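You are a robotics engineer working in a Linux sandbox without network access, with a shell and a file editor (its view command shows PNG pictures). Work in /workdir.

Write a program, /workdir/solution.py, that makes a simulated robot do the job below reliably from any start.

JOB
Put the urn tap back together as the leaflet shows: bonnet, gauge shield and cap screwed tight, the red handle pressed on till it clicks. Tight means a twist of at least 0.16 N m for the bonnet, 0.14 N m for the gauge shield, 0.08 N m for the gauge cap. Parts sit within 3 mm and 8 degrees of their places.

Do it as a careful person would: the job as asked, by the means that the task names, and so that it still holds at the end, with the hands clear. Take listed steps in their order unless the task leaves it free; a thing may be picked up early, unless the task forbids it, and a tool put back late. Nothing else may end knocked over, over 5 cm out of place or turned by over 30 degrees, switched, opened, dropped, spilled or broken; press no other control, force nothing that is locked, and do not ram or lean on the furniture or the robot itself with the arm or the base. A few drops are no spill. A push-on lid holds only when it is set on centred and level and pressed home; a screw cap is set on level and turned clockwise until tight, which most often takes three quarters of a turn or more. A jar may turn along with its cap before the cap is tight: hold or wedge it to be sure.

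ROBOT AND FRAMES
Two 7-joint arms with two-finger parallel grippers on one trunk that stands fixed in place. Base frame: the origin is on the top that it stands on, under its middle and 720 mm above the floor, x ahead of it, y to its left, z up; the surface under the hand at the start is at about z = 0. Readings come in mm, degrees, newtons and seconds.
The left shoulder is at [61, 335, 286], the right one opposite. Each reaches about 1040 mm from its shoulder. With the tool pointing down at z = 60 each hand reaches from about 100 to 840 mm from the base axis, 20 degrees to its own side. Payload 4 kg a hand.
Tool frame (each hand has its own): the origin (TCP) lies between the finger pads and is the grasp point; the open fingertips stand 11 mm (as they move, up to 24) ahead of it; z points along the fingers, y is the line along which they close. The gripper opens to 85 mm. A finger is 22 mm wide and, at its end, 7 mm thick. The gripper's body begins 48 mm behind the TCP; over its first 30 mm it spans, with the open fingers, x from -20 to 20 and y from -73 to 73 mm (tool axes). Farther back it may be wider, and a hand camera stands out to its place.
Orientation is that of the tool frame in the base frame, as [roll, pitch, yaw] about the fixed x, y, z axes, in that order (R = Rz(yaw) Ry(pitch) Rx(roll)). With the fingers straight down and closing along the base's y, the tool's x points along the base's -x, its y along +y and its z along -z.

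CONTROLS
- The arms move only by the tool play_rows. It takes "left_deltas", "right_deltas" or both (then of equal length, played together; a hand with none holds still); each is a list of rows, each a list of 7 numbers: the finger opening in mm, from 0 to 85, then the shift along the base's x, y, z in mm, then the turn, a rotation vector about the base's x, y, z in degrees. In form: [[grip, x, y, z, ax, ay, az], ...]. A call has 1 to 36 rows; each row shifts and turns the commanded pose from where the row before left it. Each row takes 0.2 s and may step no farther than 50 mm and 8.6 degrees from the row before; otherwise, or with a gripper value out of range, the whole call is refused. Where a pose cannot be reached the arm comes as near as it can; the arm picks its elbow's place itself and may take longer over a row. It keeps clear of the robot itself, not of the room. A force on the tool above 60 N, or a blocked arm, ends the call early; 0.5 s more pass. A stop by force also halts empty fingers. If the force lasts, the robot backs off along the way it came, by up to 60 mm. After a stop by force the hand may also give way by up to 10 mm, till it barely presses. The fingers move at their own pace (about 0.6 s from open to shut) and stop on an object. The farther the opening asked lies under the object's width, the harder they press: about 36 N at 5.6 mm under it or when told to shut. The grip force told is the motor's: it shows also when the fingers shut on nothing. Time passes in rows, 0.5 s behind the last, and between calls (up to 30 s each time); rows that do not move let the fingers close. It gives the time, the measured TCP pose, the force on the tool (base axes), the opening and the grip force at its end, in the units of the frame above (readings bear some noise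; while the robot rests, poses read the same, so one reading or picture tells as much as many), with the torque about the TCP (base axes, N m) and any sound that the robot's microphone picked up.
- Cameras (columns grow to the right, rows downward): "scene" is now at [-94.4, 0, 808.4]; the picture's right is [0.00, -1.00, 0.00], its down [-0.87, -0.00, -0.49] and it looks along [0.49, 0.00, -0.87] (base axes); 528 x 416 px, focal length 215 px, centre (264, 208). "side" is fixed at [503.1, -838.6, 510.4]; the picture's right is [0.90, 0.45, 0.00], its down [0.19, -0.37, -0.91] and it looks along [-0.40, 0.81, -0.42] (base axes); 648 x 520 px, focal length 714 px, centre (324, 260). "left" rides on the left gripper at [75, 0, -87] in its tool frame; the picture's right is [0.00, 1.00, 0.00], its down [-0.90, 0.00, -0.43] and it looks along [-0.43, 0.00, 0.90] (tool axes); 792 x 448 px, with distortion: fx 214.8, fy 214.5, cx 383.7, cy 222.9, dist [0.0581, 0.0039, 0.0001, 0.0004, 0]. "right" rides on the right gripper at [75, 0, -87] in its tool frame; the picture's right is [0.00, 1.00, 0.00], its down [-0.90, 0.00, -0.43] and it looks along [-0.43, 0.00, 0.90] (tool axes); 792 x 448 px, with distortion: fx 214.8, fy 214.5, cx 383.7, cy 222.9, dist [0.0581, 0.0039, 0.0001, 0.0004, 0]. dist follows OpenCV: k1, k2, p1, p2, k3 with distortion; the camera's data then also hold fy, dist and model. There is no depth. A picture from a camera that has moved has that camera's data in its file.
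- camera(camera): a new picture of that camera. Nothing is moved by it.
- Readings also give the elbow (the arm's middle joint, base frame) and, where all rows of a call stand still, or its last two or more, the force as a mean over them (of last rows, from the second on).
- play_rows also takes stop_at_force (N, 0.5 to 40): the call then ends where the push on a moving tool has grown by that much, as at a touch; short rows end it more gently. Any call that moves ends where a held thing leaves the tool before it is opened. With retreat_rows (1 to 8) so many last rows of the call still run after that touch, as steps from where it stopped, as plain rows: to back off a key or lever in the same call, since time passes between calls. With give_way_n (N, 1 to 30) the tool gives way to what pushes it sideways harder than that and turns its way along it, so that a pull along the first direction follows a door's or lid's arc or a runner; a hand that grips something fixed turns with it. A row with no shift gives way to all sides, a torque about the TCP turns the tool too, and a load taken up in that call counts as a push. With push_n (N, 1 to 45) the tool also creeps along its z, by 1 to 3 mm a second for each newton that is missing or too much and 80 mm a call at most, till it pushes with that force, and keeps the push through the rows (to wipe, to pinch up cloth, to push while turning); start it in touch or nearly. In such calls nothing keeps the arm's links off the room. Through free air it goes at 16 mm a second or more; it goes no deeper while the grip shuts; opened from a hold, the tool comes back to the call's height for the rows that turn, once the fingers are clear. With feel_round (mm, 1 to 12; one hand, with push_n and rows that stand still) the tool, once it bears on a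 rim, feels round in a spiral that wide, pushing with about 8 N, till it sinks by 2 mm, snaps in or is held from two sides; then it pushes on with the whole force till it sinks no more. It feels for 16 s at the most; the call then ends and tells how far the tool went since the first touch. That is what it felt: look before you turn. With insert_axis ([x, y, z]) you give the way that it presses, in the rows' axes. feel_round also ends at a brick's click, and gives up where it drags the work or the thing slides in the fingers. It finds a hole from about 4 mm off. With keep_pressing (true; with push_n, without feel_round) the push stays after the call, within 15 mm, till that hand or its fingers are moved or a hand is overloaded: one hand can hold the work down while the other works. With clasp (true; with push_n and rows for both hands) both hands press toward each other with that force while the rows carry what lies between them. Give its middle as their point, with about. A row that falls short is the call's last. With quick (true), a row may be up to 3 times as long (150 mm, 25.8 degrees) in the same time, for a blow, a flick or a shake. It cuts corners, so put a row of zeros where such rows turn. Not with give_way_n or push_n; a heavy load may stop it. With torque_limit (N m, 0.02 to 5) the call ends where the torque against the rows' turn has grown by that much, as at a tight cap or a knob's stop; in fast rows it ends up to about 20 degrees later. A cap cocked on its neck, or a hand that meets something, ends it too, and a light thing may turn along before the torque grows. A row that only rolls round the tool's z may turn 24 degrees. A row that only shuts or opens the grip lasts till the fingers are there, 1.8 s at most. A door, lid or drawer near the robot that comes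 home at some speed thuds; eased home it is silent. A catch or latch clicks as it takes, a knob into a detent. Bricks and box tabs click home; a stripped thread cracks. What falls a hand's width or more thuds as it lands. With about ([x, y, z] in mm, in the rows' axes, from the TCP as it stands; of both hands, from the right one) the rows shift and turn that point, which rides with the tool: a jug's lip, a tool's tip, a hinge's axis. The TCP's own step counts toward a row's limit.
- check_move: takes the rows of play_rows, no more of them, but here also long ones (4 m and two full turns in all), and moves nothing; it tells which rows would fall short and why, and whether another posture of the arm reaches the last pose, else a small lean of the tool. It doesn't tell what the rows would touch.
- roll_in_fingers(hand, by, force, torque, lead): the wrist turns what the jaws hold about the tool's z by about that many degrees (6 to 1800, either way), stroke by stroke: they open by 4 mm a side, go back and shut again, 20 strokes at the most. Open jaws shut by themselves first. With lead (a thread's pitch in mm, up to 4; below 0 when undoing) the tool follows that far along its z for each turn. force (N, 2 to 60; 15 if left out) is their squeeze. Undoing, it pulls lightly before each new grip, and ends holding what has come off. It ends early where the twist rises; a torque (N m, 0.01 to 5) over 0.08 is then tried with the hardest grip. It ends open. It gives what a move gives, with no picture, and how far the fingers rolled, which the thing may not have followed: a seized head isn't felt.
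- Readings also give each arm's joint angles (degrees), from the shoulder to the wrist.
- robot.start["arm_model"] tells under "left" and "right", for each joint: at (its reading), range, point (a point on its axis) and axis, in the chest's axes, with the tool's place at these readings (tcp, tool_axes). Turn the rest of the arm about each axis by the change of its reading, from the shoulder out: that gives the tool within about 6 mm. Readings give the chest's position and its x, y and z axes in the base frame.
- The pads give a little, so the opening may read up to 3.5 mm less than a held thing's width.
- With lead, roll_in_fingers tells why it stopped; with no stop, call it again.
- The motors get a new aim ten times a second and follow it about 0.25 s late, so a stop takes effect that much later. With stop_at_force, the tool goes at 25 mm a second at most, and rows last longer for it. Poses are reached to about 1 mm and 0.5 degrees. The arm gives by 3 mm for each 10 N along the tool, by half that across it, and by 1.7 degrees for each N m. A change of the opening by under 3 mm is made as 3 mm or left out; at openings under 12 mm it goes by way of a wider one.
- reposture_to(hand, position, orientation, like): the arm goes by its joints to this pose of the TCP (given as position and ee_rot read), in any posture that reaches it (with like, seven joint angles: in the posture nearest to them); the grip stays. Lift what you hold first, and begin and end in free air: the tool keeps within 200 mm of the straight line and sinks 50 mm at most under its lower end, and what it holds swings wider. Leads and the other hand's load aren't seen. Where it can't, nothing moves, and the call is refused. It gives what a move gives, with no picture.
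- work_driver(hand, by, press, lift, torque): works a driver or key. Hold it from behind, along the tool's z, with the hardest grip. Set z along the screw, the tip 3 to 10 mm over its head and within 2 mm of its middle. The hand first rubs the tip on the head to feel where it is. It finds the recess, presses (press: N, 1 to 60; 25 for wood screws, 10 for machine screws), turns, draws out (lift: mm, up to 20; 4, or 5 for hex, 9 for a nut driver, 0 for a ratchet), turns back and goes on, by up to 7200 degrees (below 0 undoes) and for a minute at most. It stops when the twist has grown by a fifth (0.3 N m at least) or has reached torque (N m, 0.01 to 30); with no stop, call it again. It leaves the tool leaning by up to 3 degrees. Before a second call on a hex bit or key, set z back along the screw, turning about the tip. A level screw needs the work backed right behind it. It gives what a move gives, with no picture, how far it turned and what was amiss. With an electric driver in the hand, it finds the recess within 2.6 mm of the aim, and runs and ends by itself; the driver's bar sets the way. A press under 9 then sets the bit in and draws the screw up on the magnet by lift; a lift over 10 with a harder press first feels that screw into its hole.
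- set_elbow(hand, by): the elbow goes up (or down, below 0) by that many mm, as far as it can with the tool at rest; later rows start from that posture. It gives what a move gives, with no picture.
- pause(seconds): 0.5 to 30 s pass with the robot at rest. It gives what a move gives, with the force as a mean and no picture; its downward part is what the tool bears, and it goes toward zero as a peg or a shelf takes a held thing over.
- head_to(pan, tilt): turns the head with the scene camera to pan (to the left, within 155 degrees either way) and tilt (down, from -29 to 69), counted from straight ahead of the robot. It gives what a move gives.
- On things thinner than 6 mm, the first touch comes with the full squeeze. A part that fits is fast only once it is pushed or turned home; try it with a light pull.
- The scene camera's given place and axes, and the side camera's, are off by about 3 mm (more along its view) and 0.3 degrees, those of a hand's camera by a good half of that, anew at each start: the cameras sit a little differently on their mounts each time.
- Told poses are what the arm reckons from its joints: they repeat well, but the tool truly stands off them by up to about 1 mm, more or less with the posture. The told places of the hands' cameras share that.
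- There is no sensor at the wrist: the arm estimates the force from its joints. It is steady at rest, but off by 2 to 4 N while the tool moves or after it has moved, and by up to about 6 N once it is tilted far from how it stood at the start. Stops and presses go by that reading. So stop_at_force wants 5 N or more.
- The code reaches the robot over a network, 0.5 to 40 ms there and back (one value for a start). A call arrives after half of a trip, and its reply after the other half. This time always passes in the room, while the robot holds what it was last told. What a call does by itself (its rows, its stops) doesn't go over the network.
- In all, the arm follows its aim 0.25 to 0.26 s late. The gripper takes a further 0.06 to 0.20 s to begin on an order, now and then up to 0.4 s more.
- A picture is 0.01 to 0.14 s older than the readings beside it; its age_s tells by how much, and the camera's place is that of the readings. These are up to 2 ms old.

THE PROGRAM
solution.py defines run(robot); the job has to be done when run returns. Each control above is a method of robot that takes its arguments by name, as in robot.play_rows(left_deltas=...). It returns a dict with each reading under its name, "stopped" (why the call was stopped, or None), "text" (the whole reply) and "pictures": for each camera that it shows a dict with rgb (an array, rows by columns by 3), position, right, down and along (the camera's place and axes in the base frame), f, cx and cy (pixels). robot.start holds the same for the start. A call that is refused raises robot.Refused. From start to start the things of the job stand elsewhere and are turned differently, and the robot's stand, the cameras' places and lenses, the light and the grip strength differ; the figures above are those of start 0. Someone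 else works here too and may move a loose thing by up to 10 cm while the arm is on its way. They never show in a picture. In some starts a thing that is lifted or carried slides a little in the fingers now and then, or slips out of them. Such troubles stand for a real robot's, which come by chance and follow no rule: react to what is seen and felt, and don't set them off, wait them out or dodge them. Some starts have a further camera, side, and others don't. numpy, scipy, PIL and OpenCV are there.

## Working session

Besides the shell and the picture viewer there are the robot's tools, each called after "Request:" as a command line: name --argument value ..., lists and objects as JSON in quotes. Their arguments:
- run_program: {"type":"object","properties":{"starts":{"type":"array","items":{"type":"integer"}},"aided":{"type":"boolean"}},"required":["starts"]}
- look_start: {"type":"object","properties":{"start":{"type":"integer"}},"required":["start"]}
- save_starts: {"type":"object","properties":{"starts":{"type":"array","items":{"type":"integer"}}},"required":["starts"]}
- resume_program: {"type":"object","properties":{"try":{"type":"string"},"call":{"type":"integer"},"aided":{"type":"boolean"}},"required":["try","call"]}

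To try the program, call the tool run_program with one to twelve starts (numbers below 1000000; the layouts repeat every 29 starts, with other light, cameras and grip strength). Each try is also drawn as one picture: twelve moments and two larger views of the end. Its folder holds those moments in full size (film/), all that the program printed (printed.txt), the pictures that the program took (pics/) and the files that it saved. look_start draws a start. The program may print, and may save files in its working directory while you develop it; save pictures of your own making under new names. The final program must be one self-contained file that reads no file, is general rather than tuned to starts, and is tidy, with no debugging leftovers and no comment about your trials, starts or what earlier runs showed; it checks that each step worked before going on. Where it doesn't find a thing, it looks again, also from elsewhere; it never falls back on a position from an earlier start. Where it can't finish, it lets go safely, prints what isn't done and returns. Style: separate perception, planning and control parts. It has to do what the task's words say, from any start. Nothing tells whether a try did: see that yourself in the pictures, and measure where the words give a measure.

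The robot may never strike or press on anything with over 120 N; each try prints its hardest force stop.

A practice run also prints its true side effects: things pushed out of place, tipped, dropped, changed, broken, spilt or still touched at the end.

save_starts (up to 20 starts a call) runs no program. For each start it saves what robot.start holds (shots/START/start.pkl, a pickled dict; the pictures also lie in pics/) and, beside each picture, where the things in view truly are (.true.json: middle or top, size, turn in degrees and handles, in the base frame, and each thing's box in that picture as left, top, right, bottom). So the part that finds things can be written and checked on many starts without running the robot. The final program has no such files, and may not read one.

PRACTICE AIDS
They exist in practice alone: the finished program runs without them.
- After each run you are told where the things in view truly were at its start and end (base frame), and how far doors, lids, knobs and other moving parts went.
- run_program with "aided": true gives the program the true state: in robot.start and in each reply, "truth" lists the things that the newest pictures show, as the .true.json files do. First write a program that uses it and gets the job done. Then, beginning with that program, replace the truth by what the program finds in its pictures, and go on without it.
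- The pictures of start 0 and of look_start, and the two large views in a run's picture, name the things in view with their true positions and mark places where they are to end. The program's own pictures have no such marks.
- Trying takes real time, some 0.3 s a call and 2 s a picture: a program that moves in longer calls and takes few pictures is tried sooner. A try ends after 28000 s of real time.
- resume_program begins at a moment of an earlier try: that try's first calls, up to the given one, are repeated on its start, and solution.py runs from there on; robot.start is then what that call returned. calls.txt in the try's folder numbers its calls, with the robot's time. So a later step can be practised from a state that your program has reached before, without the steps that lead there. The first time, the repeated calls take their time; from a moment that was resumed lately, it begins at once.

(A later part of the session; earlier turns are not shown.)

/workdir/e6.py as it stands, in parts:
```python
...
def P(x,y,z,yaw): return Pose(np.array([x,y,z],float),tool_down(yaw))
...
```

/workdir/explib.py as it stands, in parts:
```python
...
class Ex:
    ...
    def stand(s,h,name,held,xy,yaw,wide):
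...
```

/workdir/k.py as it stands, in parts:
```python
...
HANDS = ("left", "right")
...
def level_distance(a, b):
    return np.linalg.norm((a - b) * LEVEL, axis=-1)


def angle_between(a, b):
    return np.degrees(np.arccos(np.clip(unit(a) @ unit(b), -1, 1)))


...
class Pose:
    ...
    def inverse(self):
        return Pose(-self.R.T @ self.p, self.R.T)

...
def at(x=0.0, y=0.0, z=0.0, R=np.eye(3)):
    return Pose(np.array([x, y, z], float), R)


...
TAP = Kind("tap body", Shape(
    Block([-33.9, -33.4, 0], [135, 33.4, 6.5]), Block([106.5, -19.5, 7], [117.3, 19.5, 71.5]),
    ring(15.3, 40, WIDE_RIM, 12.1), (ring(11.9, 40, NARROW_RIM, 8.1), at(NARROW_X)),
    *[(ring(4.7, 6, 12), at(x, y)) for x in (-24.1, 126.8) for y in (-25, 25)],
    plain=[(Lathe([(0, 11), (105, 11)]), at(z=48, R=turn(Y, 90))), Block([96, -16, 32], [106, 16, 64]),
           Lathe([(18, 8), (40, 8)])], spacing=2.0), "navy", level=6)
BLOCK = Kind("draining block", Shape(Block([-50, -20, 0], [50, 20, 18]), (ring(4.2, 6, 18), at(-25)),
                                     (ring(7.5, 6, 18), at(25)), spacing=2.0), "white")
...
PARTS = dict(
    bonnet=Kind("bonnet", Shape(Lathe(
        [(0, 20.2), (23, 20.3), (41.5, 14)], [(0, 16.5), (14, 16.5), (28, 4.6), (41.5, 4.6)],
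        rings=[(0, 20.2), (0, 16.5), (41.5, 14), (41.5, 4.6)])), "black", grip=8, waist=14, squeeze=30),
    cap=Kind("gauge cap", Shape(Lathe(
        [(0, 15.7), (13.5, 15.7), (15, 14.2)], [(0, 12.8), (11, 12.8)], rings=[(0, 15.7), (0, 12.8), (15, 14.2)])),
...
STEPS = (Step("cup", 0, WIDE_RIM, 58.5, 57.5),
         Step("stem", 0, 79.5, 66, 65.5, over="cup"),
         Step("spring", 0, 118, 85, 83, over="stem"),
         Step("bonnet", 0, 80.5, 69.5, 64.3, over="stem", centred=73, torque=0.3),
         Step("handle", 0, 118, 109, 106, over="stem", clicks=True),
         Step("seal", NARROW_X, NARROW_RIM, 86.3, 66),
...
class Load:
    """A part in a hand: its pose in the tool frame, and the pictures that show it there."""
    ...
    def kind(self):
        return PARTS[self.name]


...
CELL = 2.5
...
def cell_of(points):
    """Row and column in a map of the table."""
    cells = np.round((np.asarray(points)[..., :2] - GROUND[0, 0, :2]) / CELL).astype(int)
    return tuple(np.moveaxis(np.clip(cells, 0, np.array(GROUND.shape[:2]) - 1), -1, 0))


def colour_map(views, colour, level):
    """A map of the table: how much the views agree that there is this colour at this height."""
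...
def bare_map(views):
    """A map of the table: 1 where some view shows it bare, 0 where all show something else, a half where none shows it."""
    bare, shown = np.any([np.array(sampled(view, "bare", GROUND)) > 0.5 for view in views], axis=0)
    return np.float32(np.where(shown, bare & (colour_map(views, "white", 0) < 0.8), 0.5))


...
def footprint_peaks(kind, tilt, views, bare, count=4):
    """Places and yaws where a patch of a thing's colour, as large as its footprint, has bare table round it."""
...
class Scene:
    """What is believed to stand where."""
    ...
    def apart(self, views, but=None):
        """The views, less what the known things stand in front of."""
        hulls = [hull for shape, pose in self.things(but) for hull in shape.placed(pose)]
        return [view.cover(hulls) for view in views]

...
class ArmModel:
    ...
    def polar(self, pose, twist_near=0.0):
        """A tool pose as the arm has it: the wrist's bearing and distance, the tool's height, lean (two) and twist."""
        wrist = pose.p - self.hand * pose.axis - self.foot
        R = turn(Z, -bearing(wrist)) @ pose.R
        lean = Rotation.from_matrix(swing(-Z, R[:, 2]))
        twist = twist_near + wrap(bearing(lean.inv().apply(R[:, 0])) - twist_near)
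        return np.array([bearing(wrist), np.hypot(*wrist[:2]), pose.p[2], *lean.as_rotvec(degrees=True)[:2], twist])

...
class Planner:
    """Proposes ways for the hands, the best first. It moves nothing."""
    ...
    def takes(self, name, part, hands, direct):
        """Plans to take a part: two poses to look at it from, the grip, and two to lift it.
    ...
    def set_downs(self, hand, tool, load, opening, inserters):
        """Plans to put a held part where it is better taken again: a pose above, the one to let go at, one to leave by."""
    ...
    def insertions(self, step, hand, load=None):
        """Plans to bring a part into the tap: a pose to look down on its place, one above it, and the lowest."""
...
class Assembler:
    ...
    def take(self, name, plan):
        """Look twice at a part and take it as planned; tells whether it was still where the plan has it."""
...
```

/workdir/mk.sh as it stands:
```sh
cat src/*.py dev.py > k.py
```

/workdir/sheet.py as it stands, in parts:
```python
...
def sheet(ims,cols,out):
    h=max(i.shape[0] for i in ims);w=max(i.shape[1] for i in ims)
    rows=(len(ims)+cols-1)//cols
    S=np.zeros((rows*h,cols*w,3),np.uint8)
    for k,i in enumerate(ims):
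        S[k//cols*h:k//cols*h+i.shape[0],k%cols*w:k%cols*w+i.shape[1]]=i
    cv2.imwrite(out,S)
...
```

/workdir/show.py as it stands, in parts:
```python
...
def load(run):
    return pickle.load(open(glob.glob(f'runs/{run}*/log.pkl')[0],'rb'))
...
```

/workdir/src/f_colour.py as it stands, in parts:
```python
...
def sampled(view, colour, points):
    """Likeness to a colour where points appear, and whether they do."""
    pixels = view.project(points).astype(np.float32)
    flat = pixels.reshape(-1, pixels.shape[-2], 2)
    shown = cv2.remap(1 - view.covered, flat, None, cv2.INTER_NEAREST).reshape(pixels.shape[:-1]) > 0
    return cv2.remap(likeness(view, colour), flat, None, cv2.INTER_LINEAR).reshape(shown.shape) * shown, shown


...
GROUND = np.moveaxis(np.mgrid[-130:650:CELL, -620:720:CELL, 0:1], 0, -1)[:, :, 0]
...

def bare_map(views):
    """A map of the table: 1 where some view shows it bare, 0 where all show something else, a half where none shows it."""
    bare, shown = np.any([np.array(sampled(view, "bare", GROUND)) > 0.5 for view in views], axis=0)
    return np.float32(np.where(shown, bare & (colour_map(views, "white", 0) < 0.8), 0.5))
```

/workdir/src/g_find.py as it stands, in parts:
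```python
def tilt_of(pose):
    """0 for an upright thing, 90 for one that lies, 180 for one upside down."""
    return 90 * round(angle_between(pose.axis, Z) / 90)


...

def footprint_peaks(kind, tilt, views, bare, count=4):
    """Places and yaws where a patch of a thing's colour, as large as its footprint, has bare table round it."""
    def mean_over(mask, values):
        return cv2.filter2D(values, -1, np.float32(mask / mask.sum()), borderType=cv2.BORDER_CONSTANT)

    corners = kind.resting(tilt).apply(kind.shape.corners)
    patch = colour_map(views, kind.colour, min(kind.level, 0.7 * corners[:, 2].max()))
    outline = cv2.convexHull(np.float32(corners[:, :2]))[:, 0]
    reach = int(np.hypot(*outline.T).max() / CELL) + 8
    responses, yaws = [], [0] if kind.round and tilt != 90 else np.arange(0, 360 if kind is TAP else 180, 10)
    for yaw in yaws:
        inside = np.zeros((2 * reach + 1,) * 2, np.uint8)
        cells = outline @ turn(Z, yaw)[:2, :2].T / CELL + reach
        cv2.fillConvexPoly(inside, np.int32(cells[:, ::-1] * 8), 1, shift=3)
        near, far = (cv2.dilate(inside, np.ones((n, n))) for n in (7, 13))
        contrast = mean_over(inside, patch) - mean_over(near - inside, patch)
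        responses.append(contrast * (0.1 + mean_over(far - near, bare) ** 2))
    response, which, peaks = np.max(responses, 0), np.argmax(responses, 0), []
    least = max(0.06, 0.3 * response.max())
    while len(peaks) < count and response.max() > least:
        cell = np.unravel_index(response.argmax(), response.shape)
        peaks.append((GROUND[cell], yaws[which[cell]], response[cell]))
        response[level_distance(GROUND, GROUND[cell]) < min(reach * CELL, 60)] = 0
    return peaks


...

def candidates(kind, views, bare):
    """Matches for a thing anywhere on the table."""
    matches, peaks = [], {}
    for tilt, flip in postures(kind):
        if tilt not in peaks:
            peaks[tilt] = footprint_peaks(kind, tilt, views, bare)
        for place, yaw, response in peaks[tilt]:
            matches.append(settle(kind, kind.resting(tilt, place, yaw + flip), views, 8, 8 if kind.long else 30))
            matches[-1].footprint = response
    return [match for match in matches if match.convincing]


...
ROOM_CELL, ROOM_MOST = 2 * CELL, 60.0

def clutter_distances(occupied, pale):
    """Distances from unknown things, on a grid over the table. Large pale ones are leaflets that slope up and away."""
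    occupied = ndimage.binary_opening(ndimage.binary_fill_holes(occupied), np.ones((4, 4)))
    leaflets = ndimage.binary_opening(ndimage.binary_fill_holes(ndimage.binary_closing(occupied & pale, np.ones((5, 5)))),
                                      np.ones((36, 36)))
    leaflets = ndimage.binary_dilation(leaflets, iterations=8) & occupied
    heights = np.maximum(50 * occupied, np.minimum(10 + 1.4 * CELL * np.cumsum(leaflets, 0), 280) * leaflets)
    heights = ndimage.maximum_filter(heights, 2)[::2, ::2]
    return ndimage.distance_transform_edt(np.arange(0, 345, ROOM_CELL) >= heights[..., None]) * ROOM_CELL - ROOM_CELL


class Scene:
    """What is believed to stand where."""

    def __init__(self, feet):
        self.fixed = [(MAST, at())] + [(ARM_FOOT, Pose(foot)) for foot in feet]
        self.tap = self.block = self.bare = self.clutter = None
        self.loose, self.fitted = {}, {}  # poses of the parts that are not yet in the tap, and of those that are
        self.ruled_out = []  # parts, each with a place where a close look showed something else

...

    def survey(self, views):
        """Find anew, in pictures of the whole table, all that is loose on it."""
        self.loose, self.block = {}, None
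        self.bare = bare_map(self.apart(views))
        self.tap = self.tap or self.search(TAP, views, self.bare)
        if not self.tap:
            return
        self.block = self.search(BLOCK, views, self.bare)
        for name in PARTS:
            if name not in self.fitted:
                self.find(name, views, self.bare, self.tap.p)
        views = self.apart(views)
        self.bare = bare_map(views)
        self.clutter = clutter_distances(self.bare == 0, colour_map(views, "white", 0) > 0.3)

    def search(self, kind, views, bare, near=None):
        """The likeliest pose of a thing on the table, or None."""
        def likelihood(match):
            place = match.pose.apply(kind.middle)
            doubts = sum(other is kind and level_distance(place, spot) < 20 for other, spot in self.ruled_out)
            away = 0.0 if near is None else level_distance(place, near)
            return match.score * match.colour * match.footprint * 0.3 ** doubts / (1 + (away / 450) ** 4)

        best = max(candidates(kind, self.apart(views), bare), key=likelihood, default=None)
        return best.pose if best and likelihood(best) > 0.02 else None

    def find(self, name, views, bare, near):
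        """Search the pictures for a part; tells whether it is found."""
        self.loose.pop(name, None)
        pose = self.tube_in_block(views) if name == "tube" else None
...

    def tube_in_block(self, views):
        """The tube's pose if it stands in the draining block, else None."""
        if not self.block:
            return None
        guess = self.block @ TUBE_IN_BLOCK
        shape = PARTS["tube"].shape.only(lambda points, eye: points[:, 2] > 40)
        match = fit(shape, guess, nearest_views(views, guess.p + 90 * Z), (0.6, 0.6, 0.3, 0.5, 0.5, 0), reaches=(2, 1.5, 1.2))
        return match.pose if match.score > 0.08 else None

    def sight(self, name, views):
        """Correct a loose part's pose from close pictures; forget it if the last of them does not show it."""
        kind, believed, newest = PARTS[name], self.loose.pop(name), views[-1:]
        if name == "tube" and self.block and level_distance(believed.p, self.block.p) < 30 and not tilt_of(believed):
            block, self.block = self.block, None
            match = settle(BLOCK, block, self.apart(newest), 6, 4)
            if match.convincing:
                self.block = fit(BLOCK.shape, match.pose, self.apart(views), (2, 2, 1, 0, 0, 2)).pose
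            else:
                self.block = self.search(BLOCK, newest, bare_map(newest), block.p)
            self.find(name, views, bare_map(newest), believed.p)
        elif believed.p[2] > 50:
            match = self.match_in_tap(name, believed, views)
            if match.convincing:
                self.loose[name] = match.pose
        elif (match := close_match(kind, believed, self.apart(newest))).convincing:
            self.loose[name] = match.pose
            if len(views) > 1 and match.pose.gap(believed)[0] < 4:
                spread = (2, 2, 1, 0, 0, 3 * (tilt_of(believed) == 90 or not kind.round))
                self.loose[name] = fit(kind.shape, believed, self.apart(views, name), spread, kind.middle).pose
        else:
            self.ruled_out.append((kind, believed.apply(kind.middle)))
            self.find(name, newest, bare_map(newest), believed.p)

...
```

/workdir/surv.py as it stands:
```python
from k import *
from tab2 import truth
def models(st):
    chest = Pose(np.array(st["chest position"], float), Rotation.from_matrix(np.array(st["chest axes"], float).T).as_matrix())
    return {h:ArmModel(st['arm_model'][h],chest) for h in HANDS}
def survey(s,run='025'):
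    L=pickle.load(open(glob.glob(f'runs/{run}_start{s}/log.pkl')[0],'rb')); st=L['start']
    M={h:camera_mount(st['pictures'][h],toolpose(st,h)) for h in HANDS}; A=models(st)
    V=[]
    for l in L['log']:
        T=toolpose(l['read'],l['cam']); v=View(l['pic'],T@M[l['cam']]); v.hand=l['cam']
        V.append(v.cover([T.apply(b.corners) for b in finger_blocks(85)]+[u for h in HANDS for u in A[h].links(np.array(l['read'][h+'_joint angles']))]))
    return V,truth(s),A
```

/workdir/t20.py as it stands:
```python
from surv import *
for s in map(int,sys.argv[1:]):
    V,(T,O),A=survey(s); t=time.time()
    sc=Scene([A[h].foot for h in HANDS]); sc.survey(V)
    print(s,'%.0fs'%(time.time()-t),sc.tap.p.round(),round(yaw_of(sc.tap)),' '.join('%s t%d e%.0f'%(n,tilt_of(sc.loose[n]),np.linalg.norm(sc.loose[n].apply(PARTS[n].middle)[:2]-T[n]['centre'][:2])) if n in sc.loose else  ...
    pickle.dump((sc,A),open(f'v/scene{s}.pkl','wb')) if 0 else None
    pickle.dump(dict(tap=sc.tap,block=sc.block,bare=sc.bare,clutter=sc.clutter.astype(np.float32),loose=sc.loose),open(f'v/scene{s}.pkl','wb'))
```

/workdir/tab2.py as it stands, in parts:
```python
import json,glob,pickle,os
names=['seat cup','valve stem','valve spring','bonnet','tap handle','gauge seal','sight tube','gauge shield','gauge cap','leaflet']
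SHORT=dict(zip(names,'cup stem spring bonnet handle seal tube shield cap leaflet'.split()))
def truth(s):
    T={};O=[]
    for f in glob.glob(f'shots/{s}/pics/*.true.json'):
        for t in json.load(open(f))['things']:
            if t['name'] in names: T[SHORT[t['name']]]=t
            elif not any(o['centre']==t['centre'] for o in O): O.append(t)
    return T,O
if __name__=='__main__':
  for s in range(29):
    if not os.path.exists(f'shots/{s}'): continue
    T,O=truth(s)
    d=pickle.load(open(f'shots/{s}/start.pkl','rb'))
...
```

View /workdir/v/a.png

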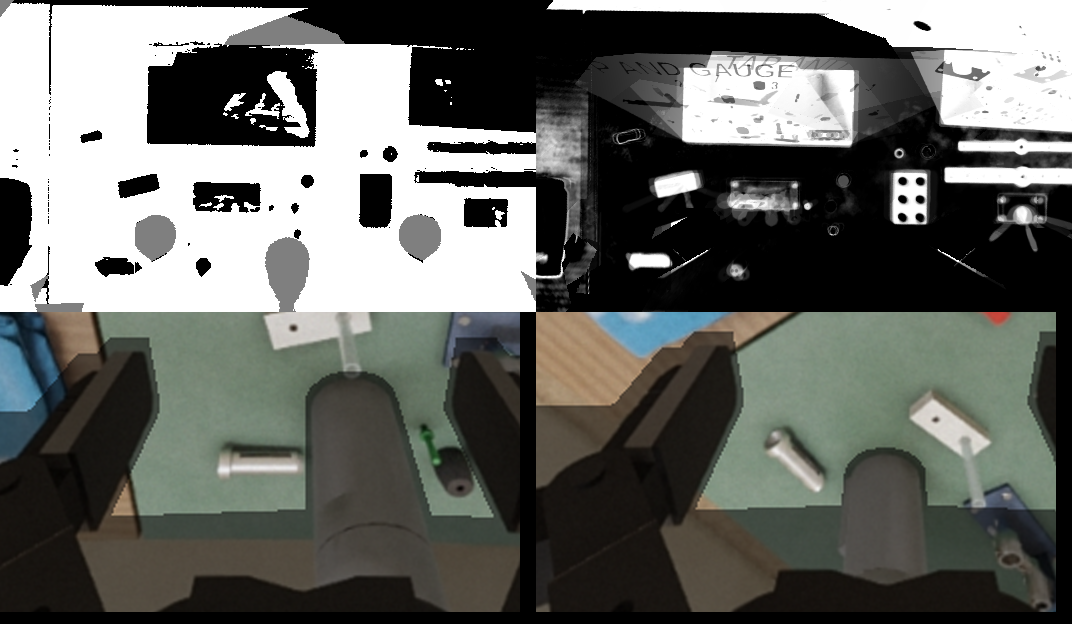

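```bash
cd /workdir && cat > t19.py <<'E'
from surv import *
V,(T,O),A=survey(24)
sc=Scene([A[h].foot for h in HANDS]); W=sc.apart(V); b=bare_map(W)
k=PARTS['shield']
c=cell_of(np.array([-6,434.]))
for l in (14,20,22.1):
  m=colour_map(W,'metal',l); print(l,m[c[0]-12:c[0]+13,c[1]].round(1), m[c[0],c[1]-30:c[1]+31:3].round(1))
print(b[c[0]-14:c[0]+15,c[1]],b[c[0],c[1]-30:c[1]+31:2])
print([(p.round(),y,round(float(r),2)) for p,y,r in footprint_peaks(k,90,W,b,12)])
E
python3 t19.py
```

```text
14 [0.  0.  0.  0.2 0.6 0.9 1.  1.  1.  1.  1.  1.  1.  1.  1.  1.  0.8 0.5 0.2 0.1 0.  0.  0.  0.  0. ] [0.  0.  0.1 0.4 1.  1.  1.  1.  1.  1.  1.  1.  1.  1.  1.  1.  1.  0.2 0.  0.  0. ]
20 [0.  0.  0.  0.  0.  0.  0.4 0.8 1.  1.  1.  1.  1.  1.  1.  1.  1.  1.  0.9 0.6 0.3 0.1 0.  0.  0. ] [0.  0.  0.  0.4 1.  1.  1.  1.  1.  1.  1.  1.  1.  1.  1.  1.  1.  0.3 0.  0.  0. ]
22.1 [0.  0.  0.  0.  0.  0.  0.  0.5 0.9 1.  1.  1.  1.  1.  1.  1.  1.  1.  1.  0.9 0.5 0.2 0.  0.  0. ] [0.  0.  0.  0.4 1.  1.  1.  1.  1.  1.  1.  1.  1.  1.  1.  1.  1.  0.3 0.  0.  0. ]
[1. 1. 0. 0. 0. 0. 0. 0. 0. 0. 0. 0. 0. 0. 0. 0. 0. 0. 1. 1. 1. 1. 1. 1. 1. 1. 1. 1. 1.] [1. 1. 1. 1. 1. 1. 1. 1. 1. 0. 0. 0. 0. 0. 0. 0. 0. 0. 0. 0. 0. 0. 0. 1. 1. 1. 1. 1. 1. 1. 1.]
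[(array([ 285., -382.,    0.]), np.int64(90), 0.6), (array([ 212., -350.,    0.]), np.int64(80), 0.45), (array([ 282., -442.,    0.]), np.int64(90), 0.42), (array([ 282., -558.,    0.]), np.int64(90), 0.41), (array([182., 370.,   0.]), np.int64(110), 0.4), (array([ -2., 435.,   0.]), np.int64(80), 0.38), (array([ 212., -218.,    0.]), np.int64(90), 0.27), (array([635., 502.,   0.]), np.int64(90), 0.26), (array([635., 630.,   0.]), np.int64(90), 0.26), (array([632., 408.,   0.]), np.int64(90), 0.25), (array([ 208., -410.,    0.]), np.int64(90), 0.25), (array([632., 342.,   0.]), np.int64(90), 0.25)]
```

```bash
cd /workdir && python3 - <<'E'
s=open('src/g_find.py').read()
s=s.replace('def footprint_peaks(kind, tilt, views, bare, count=4):','def footprint_peaks(kind, tilt, views, favour, count=4):')
s=s.replace('''    patch = colour_map(views, kind.colour, min(kind.level, 0.7 * corners[:, 2].max()))
''','''    level = min(kind.level, 0.7 * corners[:, 2].max())
    patch, bare = colour_map(views, kind.colour, level), bare_map(views, 0.6 * level)
''')
s=s.replace("response, which, peaks = np.max(responses, 0), np.argmax","response, which, peaks = favour * np.max(responses, 0), np.argmax")
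s=s.replace("least = max(0.06, 0.3 * response.max())","least = max(0.04, 0.3 * response.max())")
s=s.replace('''def candidates(kind, views, bare):
    """Matches for a thing anywhere on the table."""''','''def candidates(kind, views, favour):
    """Matches for a thing anywhere on the table; favour is a map of how likely each place is."""''')
s=s.replace("footprint_peaks(kind, tilt, views, bare)\n","footprint_peaks(kind, tilt, views, favour)\n")
s=s.replace("matches[-1].footprint = response\n","matches[-1].footprint = response * (0.7 if tilt and not kind.long else 1)\n")
i=s.index('    def survey(self'); j=s.index('    def tube_in_block')
s=s[:i]+'''    def survey(self, views):
        """Find anew, in pictures of the whole table, all that is loose on it."""
        self.loose, self.block = {}, None
        self.tap = self.tap or self.search(TAP, views, 250 * X)
        if not self.tap:
            return
        self.block = self.search(BLOCK, views, self.tap.p)
        for name in PARTS:
            if name not in self.fitted:
                self.find(name, views, self.tap.p)
        views = self.apart(views)
        self.bare = bare_map(views, 0) * (colour_map(views, "white", 0) < 0.8)
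        self.clutter = clutter_distances(self.bare == 0, colour_map(views, "white", 0) > 0.3)

    def search(self, kind, views, near):
        """The likeliest pose of a thing on the table, or None."""
        favour = 1 / (1 + (level_distance(GROUND, near) / 520) ** 4)
        for other, place in self.ruled_out:
            favour[level_distance(GROUND, place) < 20] *= 0.3 if other is kind else 1
        matches = candidates(kind, self.apart(views), favour)
        return max(matches, key=lambda match: match.score * match.colour * match.footprint).pose if matches else None

    def find(self, name, views, near):
        """Search the pictures for a part."""
        pose = name == "tube" and self.tube_in_block(views) or self.search(PARTS[name], views, near)
        if pose:
            self.loose[name] = pose

'''+s[j:]
s=s.replace("newest, bare_map(newest), ","newest, ").replace("views, bare_map(newest), ","views, ")
open('src/g_find.py','w').write(s)
s=open('src/f_colour.py').read()
i=s.index('def bare_map')
s=s[:i]+'''def bare_map(views, level):
    """A map of the table: 1 where some view sees bare table through this height, 0 where none does, a half where unseen."""
    bare, shown = np.any([np.array(sampled(view, "bare", GROUND + level * Z)) > 0.5 for view in views], axis=0)
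    return np.float32(np.where(shown, bare, 0.5))
'''
open('src/f_colour.py','w').write(s)
E
sh mk.sh; python3 t20.py 1 7 9 13 > o1.txt 2>&1 & python3 t20.py 19 22 24 25 > o2.txt 2>&1; wait; cat o1.txt o2.txt
cat > t21.py <<'E'
from surv import *
ims=[]
for s in (1,7,9,13,19,22,24,25):
    d=pickle.load(open(f'v/scene{s}.pkl','rb')); h=(d['clutter']<0).sum(-1)*5
    ims.append(cv2.resize(cv2.applyColorMap(np.uint8(h[::-1,::-1]*.9),cv2.COLORMAP_JET),None,fx=1.5,fy=1.5,interpolation=cv2.INTER_NEAREST))
sheet(ims,4,'v/a.png')
E
python3 t21.py
```

```text
1 16s [229.  58.  -0.] -91 bonnet t0 e1 cap t0 e1 cup t0 e1 handle t90 e1 seal t0 e1 stem t0 e1 tube t0 e0 shield t90 e3 spring t0 e3
7 15s [230. -11.  -0.] -91 bonnet t0 e1 cap t0 e1 cup t0 e1 handle t90 e1 seal t0 e0 stem t0 e1 tube t0 e1 shield t90 e1 spring t0 e2
9 15s [230. 130.  -0.] -91 bonnet t0 e0 cap t0 e1 cup t0 e0 handle t90 e1 seal t0 e2 stem t0 e1 tube t0 e1 shield t90 e2 spring t0 e3
13 15s [230. -12.   0.] -91 bonnet t0 e0 cap t0 e0 cup t0 e1 handle t90 e0 seal t0 e1 stem t0 e1 tube t0 e0 shield t90 e0 spring t0 e2
19 16s [230. -12.  -0.] -91 bonnet t0 e1 cap t0 e2 cup t0 e0 handle t90 e1 seal t0 e1 stem t0 e1 tube t0 e1 shield t90 e6 spring t0 e1
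22 16s [230.  58.   0.] -91 bonnet t0 e2 cap t0 e2 cup t0 e2 handle t90 e1 seal t0 e1 stem t0 e1 tube t0 e0 shield t90 e0 spring t0 e2
24 16s [158. 201.   0.] -91 bonnet t0 e1 cap t0 e0 cup t0 e1 handle t90 e0 seal t0 e0 stem t0 e2 tube t0 e1 shield t90 e3 spring t0 e4
25 15s [230. -12.  -0.] -91 bonnet t0 e1 cap t0 e1 cup t0 e0 handle t90 e1 seal t0 e1 stem t0 e1 tube t0 e1 shield t90 e4 spring t0 e2
```

View /workdir/v/a.png

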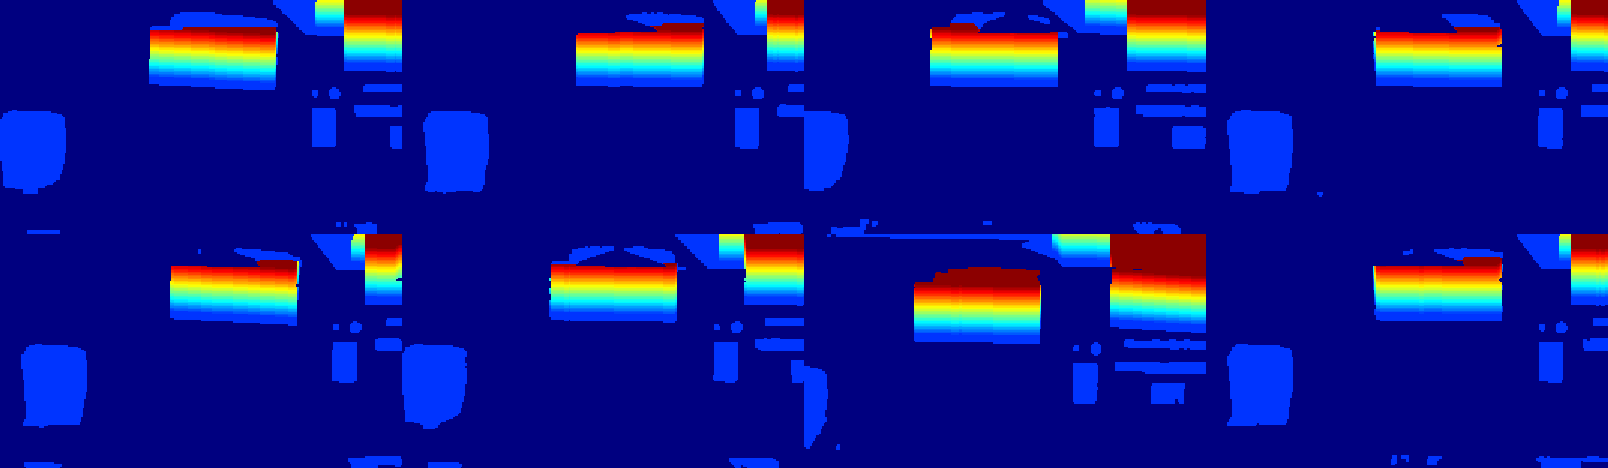

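```bash
cd /workdir && python3 - <<'E'
s=open('src/g_find.py').read()
i=s.index('def clutter_distances'); j=s.index('class Scene')
s=s[:i]+'''def clutter_heights(views, occupied):
    """A map of how high unknown things may stand. Large pale ones are leaflets, which slope up and away."""
    column = occupied = ndimage.binary_opening(ndimage.binary_fill_holes(occupied), np.ones((4, 4)))
    heights = 45.0 * occupied
    for level in (45, 90, 135):
        column = column & (bare_map(views, level) < 1)
        heights[column] = level + 45
    pale = ndimage.binary_fill_holes(ndimage.binary_closing(occupied & (colour_map(views, "white", 0) > 0.3), np.ones((5, 5))))
    leaflets = ndimage.binary_dilation(ndimage.binary_opening(pale, np.ones((36, 36))), iterations=8) & occupied
    return np.where(leaflets, np.minimum(10 + 1.4 * CELL * np.cumsum(leaflets, 0), 280), heights)


'''+s[j:]
s=s.replace('''        self.clutter = clutter_distances(self.bare == 0, colour_map(views, "white", 0) > 0.3)
''','''        heights = ndimage.maximum_filter(clutter_heights(views, self.bare == 0), 2)[::2, ::2, None]
        self.clutter = (ndimage.distance_transform_edt(np.arange(0, 345, ROOM_CELL) >= heights) - 1) * ROOM_CELL
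''')
open('src/g_find.py','w').write(s)
E
sh mk.sh; python3 t20.py 1 7 9 13 > o1.txt 2>&1 & python3 t20.py 19 22 24 25 > o2.txt 2>&1; wait; python3 t21.py
cat > t22.py <<'E'
from surv import *
st=pickle.load(open('shots/0/start.pkl','rb')); A=models(st)
def scene(s):
    sc=Scene([A[h].foot for h in HANDS]); sc.__dict__.update(pickle.load(open(f'v/scene{s}.pkl','rb'))); return sc
def desc(p):
    g=p.poses[2] if len(p.poses)==5 else p.poses[1]; pol=A[p.hand].polar(g)
    return '%s c%.1f d%.0f tw%.0f l%.0f'%(p.hand[0],p.cost,pol[1],pol[5],angle_between(g.axis,-Z))
if __name__=='__main__':
  for s in map(int,sys.argv[1:]):
    sc=scene(s); P=Planner(sc,A); print('START',s)
    for step in STEPS:
        t=time.time(); n=step.part
        I={h:P.insertions(step,h) for h in HANDS}; ins=[h for h in HANDS if I[h]]
        out=n+' ins:'+','.join(desc(I[h][0]) for h in ins)
        for it in range(3):
            D=P.takes(n,sc.loose[n],ins,True)
            if D: out+=' | direct(%d) '%len(D)+desc(D[0]); break
            D=P.takes(n,sc.loose[n],HANDS,False)
            if not D: out+=' | NONE'; break
            p=D[0]; out+=' | take(%d) '%len(D)+desc(p)
            load=Load(n,p.poses[2].inverse()@p.part); del sc.loose[n]
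            q=next(P.set_downs(p.hand,p.poses[4],load,PARTS[n].girth,ins),None)
            if not q: out+=' NO SETDOWN'; break
            out+=' down '+desc(q)+' %s t%d'%(q.part.p[:2].round(),tilt_of(q.part)); sc.loose[n]=q.part
        sc.loose.pop(n,None); sc.fitted[n]=sc.tap@at(step.x,0,step.home)
        print('  %.1fs'%(time.time()-t),out)
E
python3 t22.py 9 > o1.txt 2>&1 & python3 t22.py 24 > o2.txt 2>&1; wait; cat o1.txt o2.txt
```

```text
START 9
  2.3s cup ins:l c1.2 d263 tw-26 l0,r c0.5 d490 tw5 l0 | take(12) l c3.3 d503 tw37 l25 down l c1.2 d498 tw57 l25 [  80. -110.] t0 | direct(17) l c0.6 d440 tw-3 l0
  0.7s stem ins:l c0.9 d263 tw4 l0,r c0.3 d490 tw5 l0 | direct(15) l c1.1 d286 tw41 l0
  2.3s spring ins:l c0.9 d263 tw4 l0,r c0.3 d490 tw5 l0 | take(31) r c2.0 d278 tw70 l15 down r c1.8 d278 tw109 l15 [140. -80.] t0 | direct(27) l c0.4 d418 tw-11 l0
  2.3s bonnet ins:l c0.9 d263 tw4 l0,r c0.3 d490 tw5 l0 | take(12) r c1.9 d415 tw-59 l1 down r c0.9 d462 tw-31 l1 [ 50. 130.] t0 | direct(17) r c0.6 d460 tw-16 l0
  0.3s handle ins:l c1.0 d263 tw-41 l0,r c0.3 d490 tw20 l0 | take(3) l c1.2 d369 tw-28 l40 down l c2.0 d489 tw-134 l59 [410. 400.] t0 | direct(1) l c0.5 d357 tw-9 l0
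Traceback (most recent call last):
  File "/workdir/t22.py", line 13, in <module>
    I={h:P.insertions(step,h) for h in HANDS}; ins=[h for h in HANDS if I[h]]
         ~~~~~~~~~~~~^^^^^^^^
  File "/workdir/k.py", line 1235, in insertions
    top = max(step.meets, *(pose.apply(shape.corners)[:, 2].max() for shape, pose in self.scene.assembly()
TypeError: 'float' object is not iterable
START 24
  0.8s cup ins:r c1.3 d540 tw-5 l0 | direct(8) r c1.4 d320 tw58 l0
  2.3s stem ins:r c1.0 d540 tw-5 l0 | take(2) r c5.1 d386 tw44 l45 down r c1.9 d471 tw102 l45 [-70. 130.] t0 | direct(7) r c0.6 d478 tw44 l0
  2.7s spring ins:r c1.1 d540 tw-5 l0 | take(3) r c1.4 d378 tw-5 l1 down r c1.2 d432 tw14 l1 [ 50. 100.] t0 | direct(12) r c1.6 d430 tw44 l0
  0.8s bonnet ins:r c1.1 d540 tw-5 l0 | direct(11) r c1.9 d544 tw22 l0
  1.3s handle ins:r c1.0 d540 tw10 l0 | take(7) l c6.1 d342 tw54 l20 down l c1.5 d277 tw37 l20 [ 37. 112.] t90 | take(9) r c2.7 d630 tw28 l40 down r c1.4 d377 tw45 l59 [-130.  250.] t0 | direct(1) r c3.5 d610 tw116 l0
Traceback (most recent call last):
  File "/workdir/t22.py", line 13, in <module>
    I={h:P.insertions(step,h) for h in HANDS}; ins=[h for h in HANDS if I[h]]
         ~~~~~~~~~~~~^^^^^^^^
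  File "/workdir/k.py", line 1235, in insertions
    top = max(step.meets, *(pose.apply(shape.corners)[:, 2].max() for shape, pose in self.scene.assembly()
TypeError: 'float' object is not iterable
```

View /workdir/v/a.png

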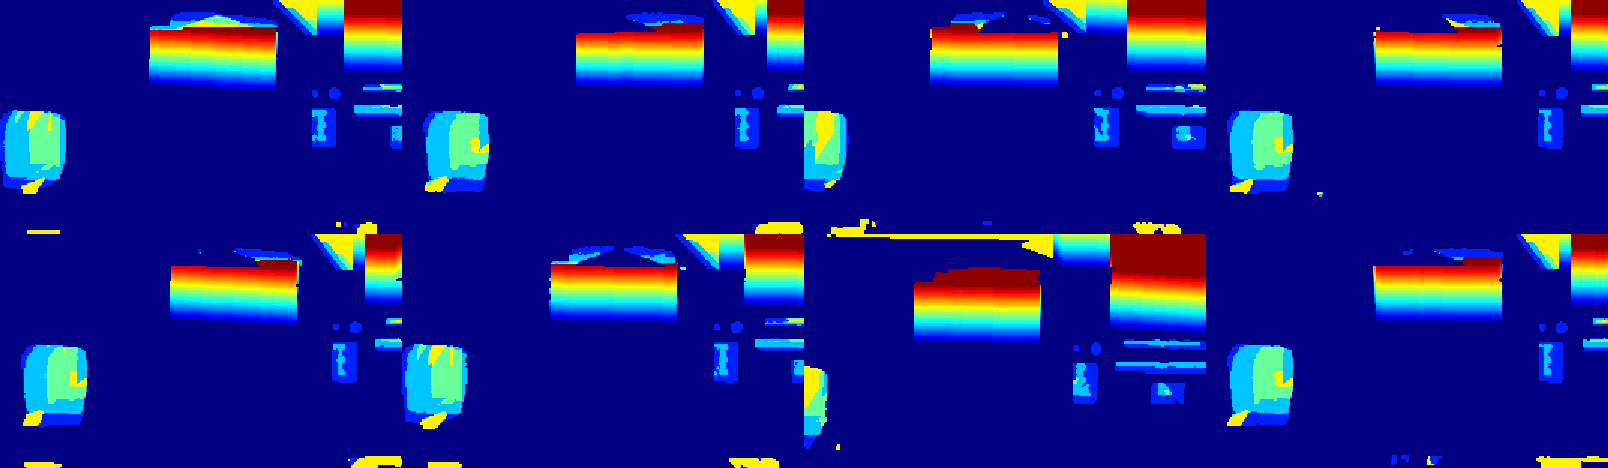

